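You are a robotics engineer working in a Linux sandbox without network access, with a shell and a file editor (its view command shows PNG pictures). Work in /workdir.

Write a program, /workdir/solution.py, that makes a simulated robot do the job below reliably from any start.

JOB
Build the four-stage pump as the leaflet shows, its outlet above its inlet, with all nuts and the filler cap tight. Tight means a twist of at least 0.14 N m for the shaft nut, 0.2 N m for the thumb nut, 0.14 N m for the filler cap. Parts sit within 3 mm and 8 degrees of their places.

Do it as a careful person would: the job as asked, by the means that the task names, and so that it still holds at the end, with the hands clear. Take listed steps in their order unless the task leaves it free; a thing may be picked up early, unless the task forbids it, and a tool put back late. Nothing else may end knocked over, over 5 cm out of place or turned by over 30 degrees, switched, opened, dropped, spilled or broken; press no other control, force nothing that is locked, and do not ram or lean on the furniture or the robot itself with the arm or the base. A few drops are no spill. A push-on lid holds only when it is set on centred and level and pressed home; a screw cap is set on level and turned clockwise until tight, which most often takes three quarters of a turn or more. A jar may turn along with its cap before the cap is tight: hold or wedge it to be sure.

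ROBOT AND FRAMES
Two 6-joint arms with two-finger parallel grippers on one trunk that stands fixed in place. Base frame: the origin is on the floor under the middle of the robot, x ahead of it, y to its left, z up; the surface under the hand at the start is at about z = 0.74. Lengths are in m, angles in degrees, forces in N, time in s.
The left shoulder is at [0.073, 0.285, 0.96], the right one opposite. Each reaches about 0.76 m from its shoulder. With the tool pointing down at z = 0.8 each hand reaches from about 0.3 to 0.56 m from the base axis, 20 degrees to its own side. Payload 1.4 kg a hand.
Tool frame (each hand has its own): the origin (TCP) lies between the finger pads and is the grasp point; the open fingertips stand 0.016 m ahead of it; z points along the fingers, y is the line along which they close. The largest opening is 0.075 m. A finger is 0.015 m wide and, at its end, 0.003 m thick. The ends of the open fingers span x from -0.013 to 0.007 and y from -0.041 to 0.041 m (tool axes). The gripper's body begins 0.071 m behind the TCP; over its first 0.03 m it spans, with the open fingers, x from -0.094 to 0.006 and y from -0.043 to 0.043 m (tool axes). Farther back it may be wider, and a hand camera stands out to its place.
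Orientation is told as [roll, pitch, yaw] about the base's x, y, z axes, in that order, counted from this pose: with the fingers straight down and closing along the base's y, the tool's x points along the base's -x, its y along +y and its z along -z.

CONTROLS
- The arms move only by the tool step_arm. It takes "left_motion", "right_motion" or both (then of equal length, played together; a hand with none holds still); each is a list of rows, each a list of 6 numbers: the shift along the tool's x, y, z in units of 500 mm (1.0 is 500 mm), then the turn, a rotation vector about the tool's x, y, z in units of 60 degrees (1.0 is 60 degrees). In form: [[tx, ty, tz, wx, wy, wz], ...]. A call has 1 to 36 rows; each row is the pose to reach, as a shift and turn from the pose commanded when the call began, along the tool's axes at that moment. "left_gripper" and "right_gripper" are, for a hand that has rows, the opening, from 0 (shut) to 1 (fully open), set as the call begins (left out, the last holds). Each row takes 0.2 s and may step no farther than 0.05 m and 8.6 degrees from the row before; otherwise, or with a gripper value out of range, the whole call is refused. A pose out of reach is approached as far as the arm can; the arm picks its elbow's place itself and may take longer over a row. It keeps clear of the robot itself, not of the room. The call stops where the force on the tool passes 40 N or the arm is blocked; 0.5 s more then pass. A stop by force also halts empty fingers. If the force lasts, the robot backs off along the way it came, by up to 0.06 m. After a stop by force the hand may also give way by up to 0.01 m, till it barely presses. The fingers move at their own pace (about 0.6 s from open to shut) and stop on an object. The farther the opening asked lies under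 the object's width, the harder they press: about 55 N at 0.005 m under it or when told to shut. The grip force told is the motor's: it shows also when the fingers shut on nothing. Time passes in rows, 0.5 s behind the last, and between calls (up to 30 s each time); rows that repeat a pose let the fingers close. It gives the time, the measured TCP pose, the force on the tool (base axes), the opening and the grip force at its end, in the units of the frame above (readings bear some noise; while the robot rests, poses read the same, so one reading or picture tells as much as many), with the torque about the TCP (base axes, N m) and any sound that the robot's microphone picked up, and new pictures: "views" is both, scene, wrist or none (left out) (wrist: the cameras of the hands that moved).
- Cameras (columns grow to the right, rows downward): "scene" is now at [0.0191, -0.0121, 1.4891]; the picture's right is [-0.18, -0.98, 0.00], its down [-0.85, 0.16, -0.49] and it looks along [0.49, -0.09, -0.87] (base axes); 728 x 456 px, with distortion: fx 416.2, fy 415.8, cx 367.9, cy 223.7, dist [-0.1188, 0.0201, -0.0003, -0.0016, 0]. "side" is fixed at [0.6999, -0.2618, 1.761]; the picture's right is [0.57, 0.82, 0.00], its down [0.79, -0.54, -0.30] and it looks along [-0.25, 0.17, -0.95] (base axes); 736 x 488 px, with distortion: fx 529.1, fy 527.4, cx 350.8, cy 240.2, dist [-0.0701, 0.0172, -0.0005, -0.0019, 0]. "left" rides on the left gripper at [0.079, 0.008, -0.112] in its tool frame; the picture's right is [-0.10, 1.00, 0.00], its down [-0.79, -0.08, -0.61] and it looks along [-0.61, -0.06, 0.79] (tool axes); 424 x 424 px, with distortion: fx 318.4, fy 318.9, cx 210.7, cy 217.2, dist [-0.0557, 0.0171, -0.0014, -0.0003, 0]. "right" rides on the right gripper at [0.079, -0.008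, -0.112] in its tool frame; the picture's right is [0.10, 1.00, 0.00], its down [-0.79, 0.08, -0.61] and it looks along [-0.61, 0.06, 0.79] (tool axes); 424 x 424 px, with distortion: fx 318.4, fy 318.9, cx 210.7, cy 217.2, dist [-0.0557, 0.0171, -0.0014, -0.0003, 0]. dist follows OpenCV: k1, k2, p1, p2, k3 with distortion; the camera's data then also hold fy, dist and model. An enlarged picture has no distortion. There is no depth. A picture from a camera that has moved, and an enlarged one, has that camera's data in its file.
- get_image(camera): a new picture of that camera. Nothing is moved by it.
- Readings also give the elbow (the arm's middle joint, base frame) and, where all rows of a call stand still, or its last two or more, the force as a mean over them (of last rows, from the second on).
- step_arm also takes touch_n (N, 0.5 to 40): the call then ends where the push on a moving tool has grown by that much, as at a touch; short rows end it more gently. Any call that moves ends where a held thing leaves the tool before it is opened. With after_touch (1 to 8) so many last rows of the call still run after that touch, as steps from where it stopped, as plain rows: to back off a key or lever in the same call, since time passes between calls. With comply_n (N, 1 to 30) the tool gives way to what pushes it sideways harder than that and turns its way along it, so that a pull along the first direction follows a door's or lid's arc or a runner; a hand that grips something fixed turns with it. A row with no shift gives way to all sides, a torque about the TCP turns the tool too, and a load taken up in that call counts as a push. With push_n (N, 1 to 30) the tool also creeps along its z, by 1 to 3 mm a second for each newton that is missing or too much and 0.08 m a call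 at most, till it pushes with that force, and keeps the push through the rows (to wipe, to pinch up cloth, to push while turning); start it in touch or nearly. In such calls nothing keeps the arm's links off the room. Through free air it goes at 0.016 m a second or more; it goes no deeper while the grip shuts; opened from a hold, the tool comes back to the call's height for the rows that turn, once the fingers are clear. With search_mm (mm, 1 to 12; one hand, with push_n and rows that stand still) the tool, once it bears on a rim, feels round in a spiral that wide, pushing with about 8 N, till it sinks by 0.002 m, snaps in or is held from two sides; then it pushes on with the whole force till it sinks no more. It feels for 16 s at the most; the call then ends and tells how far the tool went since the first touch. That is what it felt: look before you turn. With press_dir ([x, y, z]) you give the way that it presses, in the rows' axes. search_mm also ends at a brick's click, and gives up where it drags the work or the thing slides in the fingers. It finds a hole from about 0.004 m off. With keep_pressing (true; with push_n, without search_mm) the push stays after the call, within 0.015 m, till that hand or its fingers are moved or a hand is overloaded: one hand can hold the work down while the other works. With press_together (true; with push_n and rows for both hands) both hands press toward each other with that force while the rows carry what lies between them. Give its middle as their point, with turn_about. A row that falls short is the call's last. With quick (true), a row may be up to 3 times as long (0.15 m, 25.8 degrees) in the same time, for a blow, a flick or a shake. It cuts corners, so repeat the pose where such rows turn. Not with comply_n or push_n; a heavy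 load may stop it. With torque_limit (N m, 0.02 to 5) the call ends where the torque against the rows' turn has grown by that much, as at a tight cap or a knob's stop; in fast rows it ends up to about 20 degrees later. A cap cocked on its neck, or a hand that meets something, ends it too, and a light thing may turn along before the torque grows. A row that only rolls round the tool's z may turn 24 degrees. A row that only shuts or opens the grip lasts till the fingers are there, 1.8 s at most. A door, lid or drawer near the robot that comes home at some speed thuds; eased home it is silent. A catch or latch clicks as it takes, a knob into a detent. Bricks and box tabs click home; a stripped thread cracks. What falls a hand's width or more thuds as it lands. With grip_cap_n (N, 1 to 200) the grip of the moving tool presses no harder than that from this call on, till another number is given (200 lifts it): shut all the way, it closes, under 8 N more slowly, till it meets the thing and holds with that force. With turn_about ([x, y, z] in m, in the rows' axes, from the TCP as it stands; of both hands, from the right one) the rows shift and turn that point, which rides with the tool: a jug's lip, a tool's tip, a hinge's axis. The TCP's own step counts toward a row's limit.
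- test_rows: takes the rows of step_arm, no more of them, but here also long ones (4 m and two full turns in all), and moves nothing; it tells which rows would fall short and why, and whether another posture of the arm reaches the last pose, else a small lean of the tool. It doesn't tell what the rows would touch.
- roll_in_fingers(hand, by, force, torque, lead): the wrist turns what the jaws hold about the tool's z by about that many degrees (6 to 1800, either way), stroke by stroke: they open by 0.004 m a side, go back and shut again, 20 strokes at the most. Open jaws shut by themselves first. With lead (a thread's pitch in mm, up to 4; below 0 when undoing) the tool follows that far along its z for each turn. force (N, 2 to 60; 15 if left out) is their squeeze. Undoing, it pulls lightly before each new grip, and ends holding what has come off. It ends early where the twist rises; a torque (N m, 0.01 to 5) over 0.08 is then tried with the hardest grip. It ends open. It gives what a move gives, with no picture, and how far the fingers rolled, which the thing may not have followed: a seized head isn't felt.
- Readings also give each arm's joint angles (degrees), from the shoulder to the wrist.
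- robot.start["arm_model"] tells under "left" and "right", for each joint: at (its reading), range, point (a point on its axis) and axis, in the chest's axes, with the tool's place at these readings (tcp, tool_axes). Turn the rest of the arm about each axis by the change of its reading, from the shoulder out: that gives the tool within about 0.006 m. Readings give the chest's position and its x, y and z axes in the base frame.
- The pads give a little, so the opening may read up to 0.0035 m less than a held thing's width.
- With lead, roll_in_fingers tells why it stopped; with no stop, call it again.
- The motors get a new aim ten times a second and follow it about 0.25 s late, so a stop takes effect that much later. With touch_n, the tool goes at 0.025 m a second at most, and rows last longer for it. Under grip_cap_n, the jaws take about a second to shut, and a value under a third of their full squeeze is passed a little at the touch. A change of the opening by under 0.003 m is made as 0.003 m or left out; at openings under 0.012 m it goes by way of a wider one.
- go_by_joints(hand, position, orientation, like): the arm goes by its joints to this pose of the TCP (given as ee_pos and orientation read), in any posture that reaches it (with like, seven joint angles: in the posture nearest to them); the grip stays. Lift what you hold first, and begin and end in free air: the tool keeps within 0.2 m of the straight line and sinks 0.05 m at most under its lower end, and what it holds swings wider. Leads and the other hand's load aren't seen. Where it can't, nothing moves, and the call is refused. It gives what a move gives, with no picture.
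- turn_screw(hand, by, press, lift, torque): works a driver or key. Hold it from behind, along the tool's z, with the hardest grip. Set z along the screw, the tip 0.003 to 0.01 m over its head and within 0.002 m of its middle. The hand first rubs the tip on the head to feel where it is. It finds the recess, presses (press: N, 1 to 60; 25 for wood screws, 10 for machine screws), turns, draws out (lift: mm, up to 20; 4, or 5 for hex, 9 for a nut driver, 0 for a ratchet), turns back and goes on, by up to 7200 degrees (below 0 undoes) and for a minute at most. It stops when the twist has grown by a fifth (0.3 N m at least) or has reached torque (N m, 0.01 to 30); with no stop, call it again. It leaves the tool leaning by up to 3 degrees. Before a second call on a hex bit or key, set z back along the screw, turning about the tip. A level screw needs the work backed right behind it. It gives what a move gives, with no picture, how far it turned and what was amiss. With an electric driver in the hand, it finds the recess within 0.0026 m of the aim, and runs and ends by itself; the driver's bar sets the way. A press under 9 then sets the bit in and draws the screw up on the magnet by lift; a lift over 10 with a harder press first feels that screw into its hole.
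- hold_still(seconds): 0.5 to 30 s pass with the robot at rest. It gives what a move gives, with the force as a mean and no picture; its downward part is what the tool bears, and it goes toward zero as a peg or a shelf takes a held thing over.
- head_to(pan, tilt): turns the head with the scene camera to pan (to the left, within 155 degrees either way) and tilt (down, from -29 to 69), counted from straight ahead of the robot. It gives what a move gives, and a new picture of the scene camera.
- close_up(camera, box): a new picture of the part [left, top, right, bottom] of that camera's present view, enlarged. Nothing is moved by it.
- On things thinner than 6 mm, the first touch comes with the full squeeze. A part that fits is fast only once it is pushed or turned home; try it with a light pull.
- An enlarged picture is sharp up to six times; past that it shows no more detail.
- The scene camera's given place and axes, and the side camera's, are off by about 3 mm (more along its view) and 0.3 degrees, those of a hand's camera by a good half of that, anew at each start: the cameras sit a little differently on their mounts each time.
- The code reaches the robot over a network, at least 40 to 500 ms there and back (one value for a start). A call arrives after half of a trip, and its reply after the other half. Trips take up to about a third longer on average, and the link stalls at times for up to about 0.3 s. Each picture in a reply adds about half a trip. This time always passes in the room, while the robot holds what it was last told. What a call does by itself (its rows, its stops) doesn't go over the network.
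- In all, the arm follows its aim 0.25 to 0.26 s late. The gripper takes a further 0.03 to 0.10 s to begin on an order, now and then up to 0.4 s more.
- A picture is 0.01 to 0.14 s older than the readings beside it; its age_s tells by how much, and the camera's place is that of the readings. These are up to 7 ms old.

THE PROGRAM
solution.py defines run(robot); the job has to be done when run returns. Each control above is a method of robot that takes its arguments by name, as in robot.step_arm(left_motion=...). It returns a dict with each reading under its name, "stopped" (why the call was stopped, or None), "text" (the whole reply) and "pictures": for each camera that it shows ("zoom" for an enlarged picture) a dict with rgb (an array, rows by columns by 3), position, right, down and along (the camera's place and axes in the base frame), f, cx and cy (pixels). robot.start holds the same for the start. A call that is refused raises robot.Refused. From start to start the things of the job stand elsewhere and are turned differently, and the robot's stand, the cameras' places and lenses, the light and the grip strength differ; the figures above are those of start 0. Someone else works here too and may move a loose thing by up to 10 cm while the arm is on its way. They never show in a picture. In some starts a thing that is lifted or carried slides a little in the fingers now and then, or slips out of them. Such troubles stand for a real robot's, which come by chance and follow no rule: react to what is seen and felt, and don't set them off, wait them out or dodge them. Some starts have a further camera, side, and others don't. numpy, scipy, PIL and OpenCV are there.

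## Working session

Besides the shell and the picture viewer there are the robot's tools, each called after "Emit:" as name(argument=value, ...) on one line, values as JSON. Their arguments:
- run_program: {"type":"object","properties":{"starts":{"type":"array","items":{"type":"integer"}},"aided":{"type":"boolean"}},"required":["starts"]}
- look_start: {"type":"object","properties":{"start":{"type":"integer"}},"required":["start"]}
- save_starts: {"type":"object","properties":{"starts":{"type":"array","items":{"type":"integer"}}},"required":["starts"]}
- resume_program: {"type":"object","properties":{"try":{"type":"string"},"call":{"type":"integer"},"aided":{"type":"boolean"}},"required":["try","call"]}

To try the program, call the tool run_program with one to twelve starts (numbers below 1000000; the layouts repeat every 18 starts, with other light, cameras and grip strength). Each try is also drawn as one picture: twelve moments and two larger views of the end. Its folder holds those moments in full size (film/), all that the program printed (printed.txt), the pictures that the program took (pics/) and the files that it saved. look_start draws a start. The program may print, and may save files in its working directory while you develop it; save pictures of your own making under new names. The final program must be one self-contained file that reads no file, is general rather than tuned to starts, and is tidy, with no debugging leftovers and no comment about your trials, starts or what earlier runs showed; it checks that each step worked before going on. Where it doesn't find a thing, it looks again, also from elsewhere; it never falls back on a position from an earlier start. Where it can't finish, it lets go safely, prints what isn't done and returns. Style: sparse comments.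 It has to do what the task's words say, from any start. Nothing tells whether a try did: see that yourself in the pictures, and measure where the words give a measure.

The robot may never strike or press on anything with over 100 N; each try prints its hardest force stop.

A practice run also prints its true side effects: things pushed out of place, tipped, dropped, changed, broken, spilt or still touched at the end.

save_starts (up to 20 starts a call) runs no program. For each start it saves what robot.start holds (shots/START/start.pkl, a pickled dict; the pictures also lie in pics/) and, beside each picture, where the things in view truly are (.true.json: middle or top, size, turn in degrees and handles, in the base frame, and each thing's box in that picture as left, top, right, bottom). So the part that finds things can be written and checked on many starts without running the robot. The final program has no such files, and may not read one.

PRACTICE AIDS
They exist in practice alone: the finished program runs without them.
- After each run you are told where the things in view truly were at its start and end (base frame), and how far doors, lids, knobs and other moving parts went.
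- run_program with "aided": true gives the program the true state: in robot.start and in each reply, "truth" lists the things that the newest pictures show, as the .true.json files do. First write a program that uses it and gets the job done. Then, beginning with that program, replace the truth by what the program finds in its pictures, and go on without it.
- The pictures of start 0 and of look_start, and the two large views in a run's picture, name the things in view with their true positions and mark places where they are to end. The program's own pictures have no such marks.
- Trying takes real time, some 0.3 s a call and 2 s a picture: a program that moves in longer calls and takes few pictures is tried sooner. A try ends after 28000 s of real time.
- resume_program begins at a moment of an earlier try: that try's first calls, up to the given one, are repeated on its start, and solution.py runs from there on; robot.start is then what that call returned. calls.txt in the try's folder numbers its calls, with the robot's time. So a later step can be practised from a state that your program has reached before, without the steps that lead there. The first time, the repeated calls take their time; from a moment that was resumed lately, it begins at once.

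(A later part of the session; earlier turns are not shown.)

```bash
cd /workdir; cat src/e_bench.py src/f_plan.py
```

```text
# ---------------------------------------------------------------- what stands where

def kind(radius, height, waist, tips, hue, period=360.0, weight=0.0):
    """A part's size, the radius where it is gripped, the fingertips' height there, its colour and its symmetry."""
    return SimpleNamespace(radius=radius * MM, height=height * MM, waist=waist * MM, tips=tips * MM, period=period,
                           opening=(2 * waist + 11) * MM, release=(2 * waist + (6 if waist > 20 else 11)) * MM,
                           squeeze=(2 * waist - 8) * MM, hue=hue, weight=weight)


KINDS = {
    "seal": kind(12, 11, 12, 2, (-0.04, 0.13)),
    "impeller": kind(23.5, 12, 23.5, 1.5, (0, 0), 60),
    "sleeve": kind(9.5, 12, 9.5, 2.5, (0.13, -0.38)),
    "diffuser": kind(29, 28, 29, 17, (-0.07, 0.17), weight=0.45),
    "shaft nut": kind(9.7, 14, 9.7, 4, (-0.06, 0.15), 360 / 14),
    "head": kind(29, 40, 12.3, 26.5, (-1.2, 0), weight=2.1),
    "collar": kind(9, 8, 9, 1.5, (0.93, 0.08)),
    "thumb nut": kind(13, 14, 13, 4, (0.14, -0.54), 360 / 16, 0.3),
    "cap": kind(14.6, 14, 14.6, 3, (-0.06, 0.16), 360 / 18, 0.3),
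}
CORNER = np.array([0.004, 0.0, 0.0155])
OWN_BODY = [[0, 0, 0.158, 0.405, 0, 0.01, 0.885], [0.06, 0.3, 0, 0, 0, 0.06, 1.1], [0.06, -0.3, 0, 0, 0, 0.06, 1.1]]


class Part:
    def __init__(self, name, t, R=EYE):
        self.name, self.t, self.R = name, np.array(t, float), R

    @property
    def size(self):
        return KINDS[self.name]

    @property
    def yaw(self):
        return bearing(self.R[:, 0])

    def outline(self, margin=0.0):
        """Points round the part, for framing a picture."""
        r = self.size.radius
        flat = [r * toward(a) for a in range(0, 360, 45)]
        if self.name == "head":
            flat += [np.array(v) * MM for v in ([-47, 0, 0], [0, 63, 0], [0, -63, 0])]
        flat = np.array(flat) + margin * unit(np.array(flat))
        return self.t + np.vstack([flat - margin / 2 * UP, flat + (self.size.height + margin / 2) * UP]) @ self.R.T

    def blocks(self):
        """Upright rounded boxes: x, y, half length, half width, yaw, rounding, top."""
        x, y, z = self.t
        if self.name != "head":
            return [[x, y, 0, 0, 0, self.size.radius, z + self.size.height]]
        port = self.t - 0.03 * self.R[:, 0]
        top = z + HEAD.top * MM
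        return [[x, y, 0, 0, 0, 0.029, top], [x, y, 0, 0.05, self.yaw, 0.012, top], [x, y, 0, 0, 0, 0.0123, z + 0.04],
                [port[0], port[1], 0.016, 0.011, self.yaw, 0, top]]

    def balls(self):
        """Balls that fill the part."""
        r = min(self.size.radius, self.size.height / 2)
        spots = (self.size.radius - r) * toward(np.arange(0, 360, 45)) + r * UP
        if self.name == "head":
            r, spots = 0.013, np.vstack([0.016 * toward(np.arange(0, 360, 45)), [[-0.035, 0, 0], [0, 0.05, 0.006], [0, -0.05, 0.006]]]) + 0.013 * UP
        return np.c_[self.t + spots @ self.R.T, np.full(len(spots), r)]

    def solids(self):
        """Cylinders and boxes that hide what lies behind, in the part's own frame."""
        if self.name == "head":
            return head_solids()
        tiers = {"impeller": [(22, 9), (9.1, 12)], "diffuser": [(29, 23.6), (23.4, 28)]}.get(self.name)
        tiers = np.array(tiers) * MM if tiers else [(self.size.radius * 0.96, self.size.height)]
        return np.array([[0, 0, r, 0, top] for r, top in tiers]), np.zeros((0, 2, 3))


def grasp_pose(name, t, heading, lean):
    """The tool's pose with its fingertips beside a part that stands at t."""
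    R = leaning(heading, lean)
    short = (3.1 - 0.06 * np.asarray(lean, float)[..., None]) * MM
    return t + KINDS[name].tips * UP - short * toward(heading) - R @ CORNER, R


def gaps(points, radii, blocks):
    """Least distance from each ball to the blocks."""
    x, y, long, wide, yaw, rounding, top = np.asarray(blocks, np.float32).T
    points = points.astype(np.float32)
    dx, dy, above = points[..., :1] - x, points[..., 1:2] - y, points[..., 2:] - top
    c, s = np.cos(yaw * np.float32(DEG)), np.sin(yaw * np.float32(DEG))
    beside = np.hypot((np.abs(dx * c + dy * s) - long).clip(min=0), (np.abs(dy * c - dx * s) - wide).clip(min=0)) - rounding
    outside = np.hypot(beside.clip(min=0), above.clip(min=0))
    return (outside + np.maximum(beside, above).clip(max=0)).min(-1) - radii


class Bench:
    """The pump, the loose parts and the tray."""

    def __init__(self, t, R):
        self.t, self.R = t, R
        self.level = t[2]
        self.loose, self.built, self.tray, self.walls = [], [], [], []
        self.tabletop = None

    def at(self, y, z):
        return self.t + self.R @ [0, y, z]

    @property
    def yaw(self):
        return bearing(self.R[:, 0])

    def parts(self, name):
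        return [part for part in self.loose if part.name == name]

    def solids(self):
        """What the built parts hide, in the pump's frame."""
        cylinders, boxes = [np.zeros((0, 5))], [np.zeros((0, 2, 3))]
        for part in self.built:
            t = (part.t - self.t) @ self.R
            own = part.solids()
            cylinders.append(own[0] + [t[0], t[1], 0, t[2], t[2]])
            boxes.append(own[1] + t)
        return np.vstack(cylinders), np.vstack(boxes)

    def edges(self):
        """Edge model of the pump as far as it is built."""
        solids = self.solids()
        large = [((part.t - self.t) @ self.R, part_edges(part.name)) for part in self.built if part.name in ("diffuser", "head")]

        def edges(eye):
            parts = [model(eye - t) + np.r_[t, np.zeros(8)] for t, model in large[-2:]]
            return unhidden(np.vstack([base_edges(eye)] + parts), eye, *solids)
        return edges

    def edges_of(self, part, pump):
        """Edge model of a part on the pump, without what the pump hides."""
        t, R = (part.t - pump.t) @ pump.R, pump.R.T @ part.R
        cylinders, boxes = (np.vstack(pair) for pair in zip(base_solids(), self.solids()))

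        def edges(eye):
            E = part_edges(part.name)(eye)
            return unhidden(np.c_[t + E[:, :3] @ R.T, E], t + R @ eye, cylinders, boxes, 0.001)[:, 3:]
        return edges

    def outlines(self):
        """Corner points of convex pieces that make up the pump."""
        d = PUMP
        pieces = [box_points([0, 0, 9], [d.fixture_x, d.fixture_y, 9]), box_points([0, 0, 35], [28, 30, 22]),
                  box_points([0, 0, d.shaft_top / 2], [5, 5, d.shaft_top / 2])]
        pieces += [box_points([0, s * d.rod_y, d.rod_top / 2], [4, 4, d.rod_top / 2]) for s in (-1, 1)]
        return [self.t + piece * MM @ self.R.T for piece in pieces] + [part.outline() for part in self.built]

    def blocks(self, without=None):
        d, yaw = PUMP, self.yaw
        pump = [[0, 0, d.fixture_x, d.fixture_y, 0, 22], [0, 0, 0, 0, d.body_r, d.ring_top], [-30, 0, 20, 13, 0, 48],
                [0, 0, 0, 0, d.hex_r, d.shaft_top]] + [[0, s * d.rod_y, 0, 0, 4, d.rod_top] for s in (-1, 1)]
        blocks = [[*(self.t + self.R @ [x, y, 0])[:2], long, wide, yaw, r, self.level + top]
                  for x, y, long, wide, r, top in np.array(pump) * MM]
        return blocks + [b for part in self.loose + self.built if part is not without for b in part.blocks()]

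    def clearance(self, arm, p, R, width, without=None, load=None):
        """Least gap round the hand and the forearm; the fingers may come close to the table and the tray."""
        balls = hand_balls(round(width / MM))
        if load is not None:
            balls = np.vstack([balls, load])
        points = p[..., None, :] + balls[:, :3] @ np.swapaxes(R, -1, -2)
        low, high = points.reshape(-1, 3).min(0) - 0.07, points.reshape(-1, 3).max(0) + 0.07
        blocks = self.blocks(without)
        near = [b for b in blocks if b[6] > low[2] and (low[:2] - 0.08 < b[:2]).all() and (b[:2] < high[:2] + 0.08).all()]
        forearm = np.nan_to_num(arm.forearm(p, R), nan=2.0)
        floor = self.tray + [[0, 0, 9, 9, 0, 0, self.level]]
        return np.min([gaps(points[..., FINGER_BALLS:, :], balls[FINGER_BALLS:, 3], floor).min(-1),
                       gaps(points, balls[:, 3], near + self.walls + OWN_BODY).min(-1),
                       gaps(forearm, 0.048, [b for b in blocks if b[6] > self.level + 0.1]).min(-1)], axis=0)

    def strain(self, arm, p, R, width, without=None, load=None, least=0.003):
        """Cost of poses from their nearness to joint limits and to things; infinite where they can't be had."""
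        q = arm.angles(p, R)
        margin = arm.link.margin(q)
        cost = np.full(margin.shape, np.inf)
        ok = margin > 1.0
        if ok.any():
            gap = self.clearance(arm, np.broadcast_to(p, ok.shape + (3,))[ok], R[ok], width, without, load)
            stretch = np.exp(-(q[ok, 2] / DEG + 45) / 18)
            cost[ok] = np.where(gap > least, 3 * np.exp(-margin[ok] / 3) + 6 * np.exp(-np.abs(gap) / 0.005) + stretch, np.inf)
        return cost


# ---------------------------------------------------------------- the steps and how to reach them

def step(name, seat, post=PUMP.shaft_top, y=0.0, yaw=None, thread=0.0, torque=None):
    """A part's place: its foot's height when seated, when it meets its post, and when it meets the thread."""
    return SimpleNamespace(name=name, seat=seat * MM, entry=post * MM, rest=(seat + thread) * MM, y=y * MM, yaw=yaw,
                           torque=torque)


def leaflet_steps():
    steps = [step("seal", 47.3)]
    for rise in (0, 24, 48):
        steps += [step("impeller", 58 + rise, yaw=30), step("sleeve", 70 + rise), step("diffuser", 53 + rise)]
    steps += [step("impeller", 130, yaw=30), step("shaft nut", 142, thread=8, torque=0.25), step("diffuser", 125, 157),
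              step("head", 149, PUMP.rod_top - HEAD.ear_low, yaw=0)]
    steps += [step("collar", 173, PUMP.rod_top, s * PUMP.rod_y) for s in (1, -1)]
    steps += [step("thumb nut", 181, PUMP.rod_top, s * PUMP.rod_y, thread=7.7, torque=0.35) for s in (1, -1)]
    return steps + [step("cap", 181.3, 189, thread=4, torque=0.25)]


STEPS = leaflet_steps()
THUMB_NUTS = [place for place in STEPS if place.name == "thumb nut"]
LEANS = np.r_[0:20:5, 20:58:2.5][:, None]
HEADINGS = np.arange(-130, 131, 5.0)
HOVER = 0.01


def longest_run(flags):
    """First and last index of the longest run of true flags."""
    edges = np.flatnonzero(np.diff(np.r_[0, flags, 0])).reshape(-1, 2)
    first, end = edges[np.argmax(edges[:, 1] - edges[:, 0])] if len(edges) else (0, 1)
    return first, end - 1


class Planner:
    """Weighs arms, leans and headings; costs are tables of lean by heading."""

    def __init__(self, bench, arms):
        self.bench, self.arms = bench, arms
        self.headings = bench.yaw + HEADINGS
        self.start_afresh()

    def start_afresh(self):
        self.last, self.failed, self.setbacks = None, [], 0

    def shun_last(self):
        """Makes grips like the last one dearer and strokes shorter, so that the next try differs."""
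        self.failed, self.last = self.failed + [self.last] * bool(self.last), None
        self.setbacks += 1

    def grip_costs(self, arm, part, spot=None):
        """Cost of having the fingers round a part where it stands, or at another spot."""
        t = part.t if spot is None else spot
        askew = self.headings - bearing(t - arm.link.base)
        near = np.abs(askew) < (80 if part.name == "head" else 65)
        p, R = grasp_pose(part.name, t, self.headings[near], LEANS)
        cost = np.full((len(LEANS), len(askew)), np.inf)
        cost[:, near] = self.bench.strain(arm, p, R, part.size.opening, part)
        cost[:, near] += 4 * (arm.margin(p + (part.size.height + 0.005) * UP, R) < 0.5)
        return cost + (askew / 50) ** 2

    def place_costs(self, arm, place):
        """Cost of bringing a part onto its post, and the height down to which the hand can take it."""
        size, bench = KINDS[place.name], self.bench
        lowest = np.full((len(LEANS), len(HEADINGS)), np.inf)
        going = np.ones(lowest.shape, bool) & (np.abs(self.headings - bearing(bench.t - arm.link.base)) < 70)
        strains = []
        for z in np.linspace(place.entry + HOVER, place.rest, 3 + int((place.entry - place.rest) / 0.012)):
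            strain = np.full(lowest.shape, np.inf)
            p, R = grasp_pose(place.name, bench.at(place.y, z), self.headings, LEANS)
            strain[going] = bench.strain(arm, p[going], R[going], size.release, least=0.001)
            needed = z > place.entry - 0.035
            going &= strain < (np.inf if needed else 3.2)
            lowest[going] = z
            if needed:
                strains.append(strain)
        fall = (lowest - place.rest) * (250 if place.name == "diffuser" else 50)
        return 2 * np.mean(strains, axis=0) + fall + (HEADINGS / 45) ** 2, lowest

    def pairing(self, arm, part, first, second, turn):
        """The best lean, and headings at both ends that turn the part by as much as asked."""
        cost = first[:, :, None] + second[:, None, :] + np.maximum(LEANS - 20, 3 * (20 - LEANS))[..., None] / 40
        for plan in self.failed:
            if plan.arm is arm:
                cost = cost + 2 * np.exp(-((LEANS[..., None] - plan.lean) / 10) ** 2 - ((self.headings[:, None] - plan.pick) / 20) ** 2)
        excess = np.zeros(cost.shape[1:]) if turn is None else wrap(HEADINGS - HEADINGS[:, None] - turn, part.size.period)
        cost[:, np.abs(excess) > 2.501] = np.inf
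        i, j, k = np.unravel_index(cost.argmin(), cost.shape)
        return SimpleNamespace(cost=cost[i, j, k], arm=arm, part=part, lean=LEANS[i, 0], turn=turn, cell=(i, k),
                               pick=self.headings[j] + excess[j, k], place=self.headings[k], spot=None)

    def turn_for(self, part, place):
        return None if place.yaw is None else self.bench.yaw + place.yaw - part.yaw

    def direct(self, place, parts, arms):
        """The best way of one of these parts straight to its place."""
        plans = []
        for arm in arms:
            costs, lowest = self.place_costs(arm, place)
            for part in parts:
                plans.append(self.pairing(arm, part, self.grip_costs(arm, part), costs, self.turn_for(part, place)))
                plans[-1].lowest = lowest[plans[-1].cell]
        return min(plans, key=lambda plan: plan.cost)

    def free_spots(self, part):
        """Roomy places on the table near the robot."""
        bench = self.bench
        x, y = np.meshgrid(np.arange(0.36, 0.58, 0.03), np.arange(-0.33, 0.34, 0.03))
        spots = np.c_[x.ravel(), y.ravel(), np.full(x.size, bench.level)]
        room = gaps(spots, np.ptp(part.outline(), axis=0)[:2].max() / 2, bench.blocks(part) + bench.tray + bench.walls)
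        chosen = []
        for k in np.argsort(-room.clip(max=0.06) + 0.05 * np.linalg.norm(spots - bench.t + [0.05, 0, 0], axis=1)):
            if room[k] > 0.02 and all(np.linalg.norm(spots[k] - other) > 0.055 for other in chosen):
                chosen.append(spots[k])
        return chosen[:14]

    def staged(self, place, part):
        """The best first leg of a way that sets the part down and takes it anew."""
        picks = {arm: self.grip_costs(arm, part) for arm in self.arms}
        places = {arm: self.place_costs(arm, place)[0] for arm in self.arms}
        whole = self.turn_for(part, place) if part.name == "head" else None
        best, least = None, np.inf
        for spot in self.free_spots(part):
            there = {arm: self.grip_costs(arm, part, spot) for arm in self.arms}
            for turn in [None] if whole is None else np.arange(-120, 121, 30.0):
                first = min((self.pairing(arm, part, picks[arm], there[arm], turn) for arm in self.arms), key=lambda plan: plan.cost)
                rest = None if whole is None else whole - turn
                total = first.cost + min(self.pairing(arm, part, there[arm], places[arm], rest).cost for arm in self.arms)
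                if total < least:
                    best, least, first.spot = first, total, spot
        return best, least

    def best(self, place, parts):
        plan = self.direct(place, parts, self.arms)
        least = plan.cost - 1.5
        for part in parts if plan.cost > 7 else []:
            leg, total = self.staged(place, part)
            if total < least:
                plan, least = leg, total
        return plan

    def refined(self, plan, place):
        """The plan made anew for the part as the hand's camera has found it."""
        arm, part = plan.arm, plan.part
        if plan.spot is None:
            return self.direct(place, [part], [arm])
        leg = self.pairing(arm, part, self.grip_costs(arm, part), self.grip_costs(arm, part, plan.spot), plan.turn)
        leg.spot = plan.spot
        return leg

    def turning_room(self, arm, place, leans):
        """Which headings leave room for the hand all the way down a thread."""
        free = True
        for z, margin in ((place.rest + 0.02, 0.5), (place.rest + 0.003, 3), (place.seat, 3)):
            p, R = grasp_pose(place.name, self.bench.at(place.y, z), self.headings, leans)
            gap = self.bench.clearance(arm, p + 0.003 * UP, R, KINDS[place.name].opening)
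            free = free & (arm.margin(p, R) > margin) & (gap > 0.005)
        return free

    def strokes(self, place, at_hand):
        """The arm, lean and headings with the longest stroke for turning a nut."""
        options = []
        for arm in self.arms:
            for lean, free in zip(LEANS[:, 0], self.turning_room(arm, place, LEANS)):
                first, last = self.headings[list(longest_run(free))]
                middle = np.clip(self.bench.yaw, first + 75, last - 75) if last - first > 150 else (first + last) / 2
                half = min(last - first, 150) / 2 * max(0.85 ** self.setbacks, 0.6)
                options.append((2 * half * (1 if arm is at_hand else 0.75) - abs(lean - 20), arm, lean, middle + half, middle - half))
        return max(options, key=lambda option: option[0])[1:]
```

```bash
cd /workdir; cat src/g_survey.py; sed -n 1,250p src/h_job.py
```

```text
# ---------------------------------------------------------------- surveying the table

TABLE = 0.74
CELL = 0.002


def largest(mask):
    """Cells (row, column) of the largest patch of a mask."""
    _, labels, stats, _ = cv2.connectedComponentsWithStats(mask.astype(np.uint8))
    return np.argwhere(labels == 1 + np.argmax(stats[1:, 4])) if len(stats) > 1 else np.zeros((0, 2), int)


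def disc(radius):
    return cv2.getStructuringElement(cv2.MORPH_ELLIPSE, (2 * radius + 1,) * 2)


def morphed(mask, how, radius):
    return cv2.morphologyEx(mask.astype(np.uint8), how, disc(radius)) > 0


def tint(rgb):
    """Brightness, redness and blueness, as logarithms."""
    r, g, b = np.moveaxis(np.log(rgb + 8.0), -1, 0)
    return np.stack([g, r - g, b - g], -1)


class HeadCamera:
    def __init__(self, robot):
        self.robot, self.lens = robot, None

    def turn(self, pan, tilt):
        self.lens = View(self.robot.head_to(pan=pan, tilt=tilt)["pictures"]["scene"])

    def look(self, points):
        return View(self.robot.close_up(camera="scene", box=self.lens.box_round(points))["pictures"]["zoom"])

    @staticmethod
    def uncertainty(_):
        return slack(0.3, 0.1)


class Chart:
    """A picture laid flat on the table, in colours relative to the table's."""

    ORIGIN = np.array([0.14, -0.58])
    SHAPE = (370, 580)

    def __init__(self, view):
        self.view = view
        self.points = self.place(np.stack(np.indices(self.SHAPE), -1))
        self.valid = view.shows(self.points)
        colours = tint(view.sample(self.points))
        self.table = np.median(colours[self.valid & (np.abs(self.points[..., 0] - 0.52) < 0.2)], axis=0)
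        self.colours = colours - self.table
        self.light, self.red, self.blue = np.moveaxis(self.colours, -1, 0)
        self.green = self.valid & (self.red < -0.6)
        self.bluish = self.valid & (self.blue - self.red > 0.38) & ~self.green
        self.plain = morphed(self.valid & (np.abs(self.light) < 0.35) & (np.abs(self.blue - self.red) < 0.07), cv2.MORPH_OPEN, 3)

    def place(self, cells):
        xy = self.ORIGIN + np.asarray(cells) * CELL
        return np.concatenate([xy, np.full(xy.shape[:-1] + (1,), TABLE)], -1)

    def hull(self, cells, grow=0):
        mask = np.zeros(self.SHAPE, np.uint8)
        if len(cells) > 2:
            cv2.fillConvexPoly(mask, cv2.convexHull(np.round(cells[:, ::-1]).astype(np.int32)), 1)
        return morphed(mask, cv2.MORPH_DILATE if grow > 0 else cv2.MORPH_ERODE, abs(grow))

    def shade(self, points, grow=1):
        """The cells that a convex thing hides."""
        rays = points - self.view.p
        hits = self.view.p[:2] + rays[:, :2] * (TABLE - self.view.p[2]) / rays[:, 2:].clip(max=-0.02)
        return self.hull((hits - self.ORIGIN) / CELL, grow)

    def footprint(self, block, grow):
        x, y, long, wide, yaw, _, top = block
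        return self.shade([x, y, (TABLE + top) / 2] + box_points(0, [long, wide, (top - TABLE) / 2]) @ about(2, yaw * DEG).T, grow)

    def tabletop(self):
        labels = cv2.connectedComponents(self.plain.astype(np.uint8))[1]
        middle = self.plain & (np.abs(self.points[..., 0] - 0.55) < 0.1) & (np.abs(self.points[..., 1]) < 0.4)
        return self.hull(np.argwhere(np.isin(labels, np.unique(labels[middle]))), -2)

    def tray(self):
        cells = largest(self.bluish)
        if len(cells) < 2000:
            return []
        top = TABLE + 0.012
        rim = self.view.on_level(self.view.pixel(self.place(cells)), top - 0.006)[:, :2]
        middle, sides, yaw = cv2.minAreaRect(rim.astype(np.float32))
        return [[*middle, *np.divide(sides, 2), yaw, 0, top]]

    def leaflet(self):
        """A wall along the foot of the leaflet's stand."""
        white = self.valid & (self.light > 0.03) & (self.blue - self.red > 0.08) & (self.points[..., 0] > 0.55)
        cells = largest(morphed(morphed(white, cv2.MORPH_OPEN, 1), cv2.MORPH_CLOSE, 2))
        if len(cells) < 1500:
            return []
        sheet = self.hull(cells)
        columns = np.flatnonzero(sheet.any(0))
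        foot = self.place(np.c_[sheet.argmax(0)[columns], columns])
        inner = foot[len(foot) // 5:-len(foot) // 5]
        slope, offset = np.polyfit(inner[:, 1], inner[:, 0], 1)
        ends = foot[foot[:, 0] < slope * foot[:, 1] + offset + 0.01][[0, -1], 1]
        return [[slope * ends.mean() + offset + 0.15, ends.mean(), 0.15, np.ptp(ends) / 2 + 0.005, -np.arctan(slope) / DEG, 0, TABLE + 0.3]]

    def things(self, seen, tray):
        """The cells where something covers the table or the tray."""
        weight = (self.plain & seen).astype(np.float32)[..., None]
        smooth = cv2.GaussianBlur(np.dstack([self.colours * weight, weight]), (0, 0), 12)
        odd = np.linalg.norm((self.colours - smooth[..., :3] / (smooth[..., 3:] + 1e-4)) * [1, 1.5, 1.5], axis=-1)
        covered = cv2.GaussianBlur(odd.clip(max=0.3), (0, 0), 1.5) > 0.045 + np.median(odd[self.plain])
        for block in tray:
            floor = self.footprint(block, -5)
            covered &= ~self.footprint(block, 2)
            if (floor & self.bluish).any():
                covered |= floor & (self.blue - self.red < 0.78 * np.median((self.blue - self.red)[floor & self.bluish]))
        return ndimage.binary_fill_holes(morphed(covered & seen, cv2.MORPH_CLOSE, 2))


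def find_pump(camera):
    """The pump's base: the green thing that its edge model fits."""
    for pan, tilt in ((0, 56), (15, 54), (-15, 54), (0, 48)):
        camera.turn(pan, tilt)
        chart = Chart(camera.lens)
        green = morphed(chart.green, cv2.MORPH_CLOSE, 4)
        for _ in range(2):
            cells = largest(green)
            if len(cells) > 300:
                green[tuple(cells.T)] = False
                t = chart.view.on_level(chart.view.pixel(chart.place(cells.mean(0))), TABLE + 0.022) - 0.022 * UP
                view = camera.look(box_points(t + 0.07 * UP, [0.07, 0.09, 0.1]))
                fit = search_model(view, base_edges, t, EYE, slack([8, 8, 0.1], [0.02, 0.02, 2]))
                log("pump", fit.t * 1e3, rotvec(fit.R) / DEG, fit.score)
                if fit.score > 0.4:
                    return Bench(fit.t, fit.R)
    raise Trouble("the pump's base is not in sight")


class Survey:
    """Brings the list of loose parts up to date from one camera's view."""

    def __init__(self, bench, camera, points=None):
        self.bench, self.camera = bench, camera
        self.chart = chart = Chart(camera.look(box_points([0.52, 0, TABLE], [0.36, 0.58, 0]) if points is None else points))
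        if points is None:
            bench.tabletop, bench.tray = chart.tabletop(), chart.tray() or bench.tray
            bench.walls = bench.walls or chart.leaflet()
        self.seen = chart.valid & bench.tabletop
        for block in bench.walls + OWN_BODY[:1] * isinstance(camera, HeadCamera):
            self.seen &= ~chart.footprint(block, 2)
        for solid in bench.outlines():
            self.seen &= ~chart.shade(solid, 2)
        self.covered = chart.things(self.seen, bench.tray)
        bench.loose = [part for part in bench.loose if self.still_there(part)]
        for part in bench.loose:
            self.covered &= ~chart.shade(part.outline(), 3)
        for _ in range(30):
            depth = cv2.distanceTransform(self.covered.astype(np.uint8), cv2.DIST_L2, 5) * CELL
            cell = np.unravel_index(depth.argmax(), depth.shape)
            if depth[cell] < 0.0065:
                break
            self.identify(chart.place(cell), depth[cell])

    def still_there(self, part):
        top = part.t + part.size.radius * toward(np.arange(0, 360, 45)) + min(part.size.height, 0.024) * UP
        cells = self.chart.shade(top, 0)
        return (cells & self.seen).sum() < 0.4 * cells.sum() + 1 or self.covered[cells & self.seen].mean() > 0.5

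    def identify(self, spot, radius):
        """Looks closely at a patch and lists the part whose edges and colour fit it best."""
        bench, chart = self.bench, self.chart
        view = self.camera.look(box_points(spot, [0.05, 0.05, 0.02]))
        for solid in bench.outlines():
            view.cover(solid)
        in_tray = bench.tray and gaps(spot + 0.005 * UP, 0, bench.tray) < 0
        doubt = self.camera.uncertainty(spot)
        best, rating = None, 0.42
        for name, size in KINDS.items():
            if not 0.25 * size.radius < radius < 1.5 * size.radius + 0.008:
                continue
            t = chart.view.on_level(chart.view.pixel(spot), TABLE + size.height / 2) * [1, 1, 0] + (TABLE + 0.0035 * bool(in_tray)) * UP
            rim = 0.78 * size.radius * toward(np.arange(0, 360, 15)) + min(size.height, 0.028) * UP
            if name == "head" and not (chart.green & chart.shade(t + rim)).any():
                continue
            B = widened(doubt @ doubt.T, [3 + 150 * radius + 500 * max(size.radius - radius, 0)] * 2 + [0.3], [0.1, 0.1, 5])
            yaws = np.arange(0, size.period, 10) if size.period < 360 or name == "head" else [0]
            fit = max((fit_model(view, part_edges(name), t, about(2, yaw * DEG), B, 2) for yaw in yaws), key=by_score)
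            hue = (np.median(tint(view.sample(fit.t + rim[None]))[0], axis=0) - chart.table)[1:]
            score = fit.score - 0.3 * np.linalg.norm(hue - size.hue)
            if score > rating:
                best, rating = Part(name, fit.t, upright(fit.R) @ fit.R), score
        log("identify", spot[:2], "%.0f" % (radius * 1e3), best and best.name, "%.2f" % rating)
        if best is None:
            keep("unknown", view, spot=spot)
        self.covered &= ~chart.shade(spot + (radius + 0.004) * toward(np.arange(0, 360, 30)))
        if best:
            self.covered &= ~chart.shade(best.outline(), 3)
            bench.loose = [part for part in bench.loose if np.linalg.norm(part.t - best.t) > best.size.radius] + [best]


# ---------------------------------------------------------------- the job

PITCH = 0.00125
# Where to try a part on its post, ahead and aside. A push makes the soft hand slide ahead, so most fall short.
SPOTS = np.array([[-0.7, 0], [-2.5, 0], [-1, 1.7], [-1, -1.7], [1, 0],
                  [-4, 0], [-2.5, 2.7], [-2.5, -2.7], [1, 2.7], [1, -2.7]]) * MM
LOOSE_HEIGHT = (1, 1, 0.3)


class Job:
    def __init__(self, robot):
        self.robot = robot
        self.arms = [Arm(robot, hand) for hand in ("left", "right")]
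        self.head = HeadCamera(robot)
        self.bench = self.planner = None
        self.done = 0
        self.left_at = None
        self.mishaps = (Trouble, robot.Refused, np.linalg.LinAlgError)

    # ------------------------------------------------------------ getting about

    def go(self, arm, goal, without=None, **options):
        """Moves to a posture by the shortest way that is clear, slowly where it is tight."""
        def with_lifts(q):
            p, R = arm.pose(q)
            back = unit((arm.link.base - p) * [1, 1, 0])
            along = -unit(R[:, 2] * [1, 1, 0] - R[:, 0] * [1, 1, 0])
            shifts = [0.05 * UP, 0.05 * along + 0.01 * UP, 0.07 * (along + UP), 0.12 * UP,
                      0.12 * back + (1.02 - p[2]) * UP, (1.06 - p[2]) * UP]
            return [q] + [lifted for lifted in (arm.nearest(p + shift, R) for shift in shifts) if arm.link.margin(lifted) > 0]

        load = arm.held and arm.held.balls()
        routes = [np.array([arm.q, a, b, goal]) for a in with_lifts(arm.q) for b in with_lifts(goal)]
        routes.sort(key=lambda route: travel(route).sum())
        best, spare = None, -np.inf
        for route in routes:
            way = spread(route, 0.5 - 0.5 * np.cos(np.linspace(0, np.pi, 40 + int(12 * travel(route).sum()))))
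            p, R = arm.pose(way)
            gap = self.bench.clearance(arm, p, R, options.get("grip", arm.width), without, load)
            ends = [gap[k] - 0.002 + 0.15 * np.linalg.norm(p - p[k], axis=1) for k in (0, -1)]
            room = (gap - np.minimum(np.minimum(*ends), 0.025)).min()
            if room > spare:
                best, spare = (way, gap), room
                least = gap.min(), gap[0], gap[-1]
            if spare >= 0:
                break
        log("go", arm.hand, "spare %.1f" % (spare * 1e3), np.array(least) * 1e3)
        way, gap = best
        if not arm.follow(way[1:], haste=np.clip(ndimage.minimum_filter1d(gap, 5) / 0.035, 0.25, 1), **options):
            raise Trouble("the arm was stopped: %s" % arm.reply["stopped"])

    def nearest_arm(self, t):
        return min(self.arms, key=lambda arm: np.linalg.norm(arm.link.base - t))

    def park(self, arm):
        if np.abs(arm.q - arm.home).max() > 5 * DEG:
            self.go(arm, arm.home, speed=0.24)
        if arm.adrift:
            arm.jump(arm.home)

    def view_from(self, arm, target, distance, turn=0.0, lean=25.0, roll=0.0):
        """Moves the hand's camera to where it sees the target past the fingers."""
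        extra = np.stack(np.meshgrid([0, -12, 12, -25, 25], [0, 8, 16, 26], [0, 0.03, 0.06, 0.1, 0.15]), -1).reshape(-1, 3)
        R = leaning(bearing(target - arm.link.base) + turn + extra[:, 0], lean + extra[:, 1]) @ about(2, roll * DEG)
        p = target - R @ arm.mount[1] @ unit(np.array([0, -0.3, 1])) * (distance + extra[:, 2:]) - R @ arm.mount[0]
        cost = self.bench.strain(arm, p, R, arm.width, least=0.02) + np.abs(extra) @ [0.02, 0.04, 10]
        if not np.isfinite(cost.min()):
            raise Trouble("there is no place to look from")
        q = arm.angles(p[cost.argmin()], R[cost.argmin()])
        self.go(arm, q)
        if arm.adrift:
            arm.jump(q)

    # ------------------------------------------------------------ looking

    def calibrate(self, arm):
        bench = self.bench
        for turn, lean, distance, roll in ((0, 25, 0.32, 0), (-25, 40, 0.26, 0), (25, 20, 0.26, 0), (30, 45, 0.26, 12),
                                           (-25, 15, 0.28, -12), (0, 35, 0.22, 0)):
            self.view_from(arm, bench.at(0, 0.04), distance, turn, lean, roll)
            view = arm.look(box_points(bench.at(0, 0.09), [0.09, 0.1, 0.11]))
            fit = search_model(view, bench.edges(), bench.t, bench.R, arm.uncertainty(bench.t))
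            if fit.score > 0.4:
                arm.learn(view, fit, bench.t, bench.R)
            log("calib", arm.hand, "%.2f" % fit.score, (fit.t - bench.t) * 1e3)
        arm.narrow_limits()
        ok = arm.find_fingers()
        log("fingers", ok, arm.finger_shift * 1e3, arm.errors[:6] / DEG)

    def find(self, name, count=1):
        """The loose parts of a kind: from the head, then more closely, then from the hands."""
        bench = self.bench
        for arm in self.arms:
            self.park(arm)
        looks = [(self.head, None)] + [(self.head, np.array([x, y, TABLE])) for x in (0.4, 0.68) for y in (0, 0.33, -0.33)]
        looks += [(arm, bench.t + [x, y * arm.side, 0]) for x, y in ((0.13, 0.03), (0, 0.16), (-0.12, 0.03)) for arm in self.arms]
        for camera, spot in looks:
            with suppress(Trouble):
                if camera is not self.head:
                    self.view_from(camera, spot, 0.3)
                Survey(bench, camera, None if spot is None else box_points(spot, [0.18, 0.2, 0]))
            if camera is not self.head:
                self.park(camera)
            if len(bench.parts(name)) >= count:
                return bench.parts(name)
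        raise Trouble("the %s is nowhere to be seen" % name)

    def sight(self, arm, part, cov=None):
        """Measures a loose part with the hand's camera."""
        view, edges = arm.look(part.outline(0.014 if cov is None else 0.006)), part_edges(part.name)
        fit = Fit(part.t, part.R) if cov is None else fit_model(view, edges, part.t, part.R, widened(cov, 0.9, [0.4, 0.4, 1]))
        B = arm.uncertainty(part.t)
        B = widened(B @ B.T, 4 if cov is None else 2, [0.3, 0.3, 5])
        for yaw in np.arange(0, part.size.period % 360 or 1, 10):
            if fit.score < 0.6:
                fit = max(fit, search_model(view, edges, part.t, about(2, yaw * DEG) @ part.R, B, 0.6, 3), key=by_score)
        log("sight", part.name, "%.2f" % fit.score, (fit.t - part.t) * 1e3, rotvec(fit.R) / DEG)
        keep("sight", view, name=part.name, t=fit.t, Rt=fit.R, score=fit.score)
        if fit.score < 0.35:
            self.bench.loose.remove(part)
            raise Trouble("the %s is not where it was" % part.name)
        part.t, part.R = fit.t, upright(fit.R) @ fit.R
        return fit.cov

    def see_held(self, arm):
        """Measures how the part lies in the fingers; tells whether that is still as it was thought to."""
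        held = arm.held
        p, R = arm.pose()
        fit = Fit(p, R)
        for margin, shift, turn, tries in ((0.006, 1.0, 3, 6), (0.014, 3.0, 12, 24)):
            if fit.score < 0.38:
                view = arm.look(p + held.outline(margin) @ R.T)
                p, R = arm.pose()
                B = np.kron(np.eye(2), R) @ slack([shift, 0.5, shift], [1, turn, 1])
                fit = max(fit, search_model(view, part_edges(held.name), p + R @ held.t, R @ held.R, B, 0.45, tries), key=by_score)
        t, axes = (fit.t - p) @ R, R.T @ fit.R
        log("held", held.name, "%.2f" % fit.score, (t - held.t) * 1e3, rotvec(axes @ held.R.T) / DEG)
        keep("held", view, name=held.name, t=fit.t, Rt=fit.R, score=fit.score)
        if fit.score < 0.3:
            return False
        steady = np.linalg.norm(t - held.t) < 0.006 and axes[:, 2] @ held.R[:, 2] > np.cos(9 * DEG)
        held.t, held.R = t, axes
        return steady

    def see_pump(self, arm, height):
        """The pump's pose as this arm finds it from where it is."""
        bench = self.bench
        view = arm.look(box_points(bench.at(0, height), [0.03, 0.06, 0.07]))
        if arm.held:
            p, R = arm.pose()
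            view.cover(p + arm.held.outline(0.001) @ R.T)
        B = arm.uncertainty(bench.t)
        fit = search_model(view, bench.edges(), bench.t, bench.R, widened(B @ B.T, 0.7, 0.1), 0.45, 4)
        log("pump", "%.2f" % fit.score, (fit.t + fit.R[:, 2] * height - bench.at(0, height)) * 1e3, rotvec(fit.R @ bench.R.T) / DEG)
        keep("pump", view, t=fit.t, Rt=fit.R, score=fit.score, built=[(b.name, b.t, b.R) for b in bench.built], bench=(bench.t, bench.R))
        return view, (fit if fit.score > 0.35 else Fit(bench.t, bench.R))

    def see_on_post(self, arm, place, heights):
        """The pump as found from here, and the height of a part's foot on its post, if it is near one of these."""
        size = KINDS[place.name]
        _, pump = self.see_pump(arm, min(max(heights) + 0.02, 0.17))
        yaws = [place.yaw] if place.yaw is not None else np.arange(0, size.period, 7) if place.torque else [0]
        guesses = [Part(place.name, pump.t + pump.R @ [0, place.y, z], pump.R @ about(2, yaw * DEG)) for z in heights for yaw in yaws]
        view = arm.look(np.vstack([part.outline(0.008) for part in guesses]))
        fit = Fit(pump.t, pump.R)
        for part in guesses:
            if fit.score < 0.6:
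                B = slack([0.6, 0.6, 2], [1, 1, 3])
                fit = max(fit, fit_model(view, self.bench.edges_of(part, pump), part.t, part.R, B), key=by_score)
        for part in guesses if fit.score < 0.42 and not place.torque else []:
            for cock in rotation(8 * DEG * toward(np.arange(0, 360, 60))) if fit.score < 0.6 else []:
                cocked = fit_model(view, self.bench.edges_of(part, pump), part.t, cock @ part.R, slack([1, 1, 2], 3), 1)
                fit = max(fit, cocked, key=by_score) if cocked.score > 0.52 else fit
        t = (fit.t - pump.t) @ pump.R
        log("on post", place.name, "%.2f" % fit.score, t * 1e3, rotvec(fit.R) / DEG)
        keep("post", view, name=place.name, t=fit.t, Rt=fit.R, score=fit.score)
        return pump, (t[2] if fit.score > 0.42 else None)

    # ------------------------------------------------------------ handling

    def hover(self, plan):
        arm, part = plan.arm, plan.part
        p, R = grasp_pose(part.name, part.t, plan.pick, plan.lean)
        self.go(arm, arm.nearest(p + (part.size.height + 0.035) * UP, R), grip=0.075)
        return self.sight(arm, part)

    def pick(self, plan, cov):
        arm, part, size = plan.arm, plan.part, plan.part.size
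        p, R = grasp_pose(part.name, part.t, plan.pick, plan.lean)
        arm.grip(size.opening)
        self.go(arm, arm.nearest(p + (size.height - size.tips + 0.008) * UP, R), speed=0.08)
        self.sight(arm, part, cov)
        p, R = grasp_pose(part.name, part.t, plan.pick, plan.lean)
        arm.settle(*arm.pose(arm.nearest(p + (size.height - size.tips + 0.004) * UP, R)), within=0.0015)
        arm.straight(p, R, speed=0.04)
        miss = arm.settle(p, R)
        if miss > 0.005:
            raise Trouble("the fingers do not get round the %s" % part.name)
        arm.grip(size.squeeze)
        log("gripped", part.name, "miss %.1f" % (miss * 1e3), "width %.1f" % (arm.width * 1e3), (arm.pose()[0] - p) * 1e3, arm.force)
        if not arm.holds(size):
            raise Trouble("the fingers missed the %s" % part.name)
        p, R = arm.pose()
        arm.held = Part(part.name, (part.t - p) @ R * [1, 0, 1], R.T @ part.R)
        self.bench.loose.remove(part)
        arm.follow(arm.nearest(p + 0.025 * UP, R), speed=0.06)

    def carrying(self, arm, t, heading, yaw=None, tilt=0.0):
        """The tool's pose that has the held part at t, upright or tipped back about its middle."""
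        held = arm.held
        R = leaning(heading, np.arctan2(-held.R[0, 2], -held.R[2, 2]) / DEG)
        R = upright(R @ held.R) @ R
        if yaw is not None:
            R = about(2, wrap(yaw - bearing((R @ held.R)[:, 0]), held.size.period) * DEG) @ R
        R = rotation(tilt * DEG * toward(heading - 90)) @ R
        return t + held.size.height / 2 * (UP - R @ held.R[:, 2]) - R @ held.t, R

    def let_go(self, arm, width):
        arm.held = None
        arm.grip(width)

    def set_down(self, arm, spot, heading, tilt=0.0):
        self.go(arm, arm.angles(*self.carrying(arm, spot + 0.015 * UP, heading, tilt=tilt)))
        self.see_held(arm)
        for z in (0.005, 0.001, -0.003, -0.006):
            p, R = self.carrying(arm, spot + z * UP, heading, tilt=tilt)
            arm.straight(p, R, speed=0.03)
            if arm.pose()[0][2] > p[2] + 0.002:
                break
        p, R = arm.pose()
        part = Part(arm.held.name, p + R @ arm.held.t, upright(R @ arm.held.R) @ R @ arm.held.R)
        log("set down", part.name, (part.t - spot) * 1e3, tilt)
        part.t[2] = self.bench.level
        self.let_go(arm, part.size.opening)
        self.bench.loose.append(part)
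        arm.follow(arm.nearest(p + (part.size.height + 0.01) * UP, R), speed=0.06)

    def put_aside(self, arm):
        """Sets the held part on a free spot, tipped forward if the hand would meet the table otherwise."""
        options = [(spot, bearing(spot - arm.link.base) + turn)
                   for spot in self.planner.free_spots(arm.held) for turn in (0, -20, 20, -40, 40)]
        for tilt in (0, -6, -12, -20) if options else ():
            poses = [self.carrying(arm, *option, tilt=tilt) for option in options]
            cost = self.bench.strain(arm, *map(np.array, zip(*poses)), arm.held.size.opening)
            if np.isfinite(cost.min()):
                return self.set_down(arm, *options[cost.argmin()], tilt)
        raise Trouble("there is no room to set the %s down" % arm.held.name)
```

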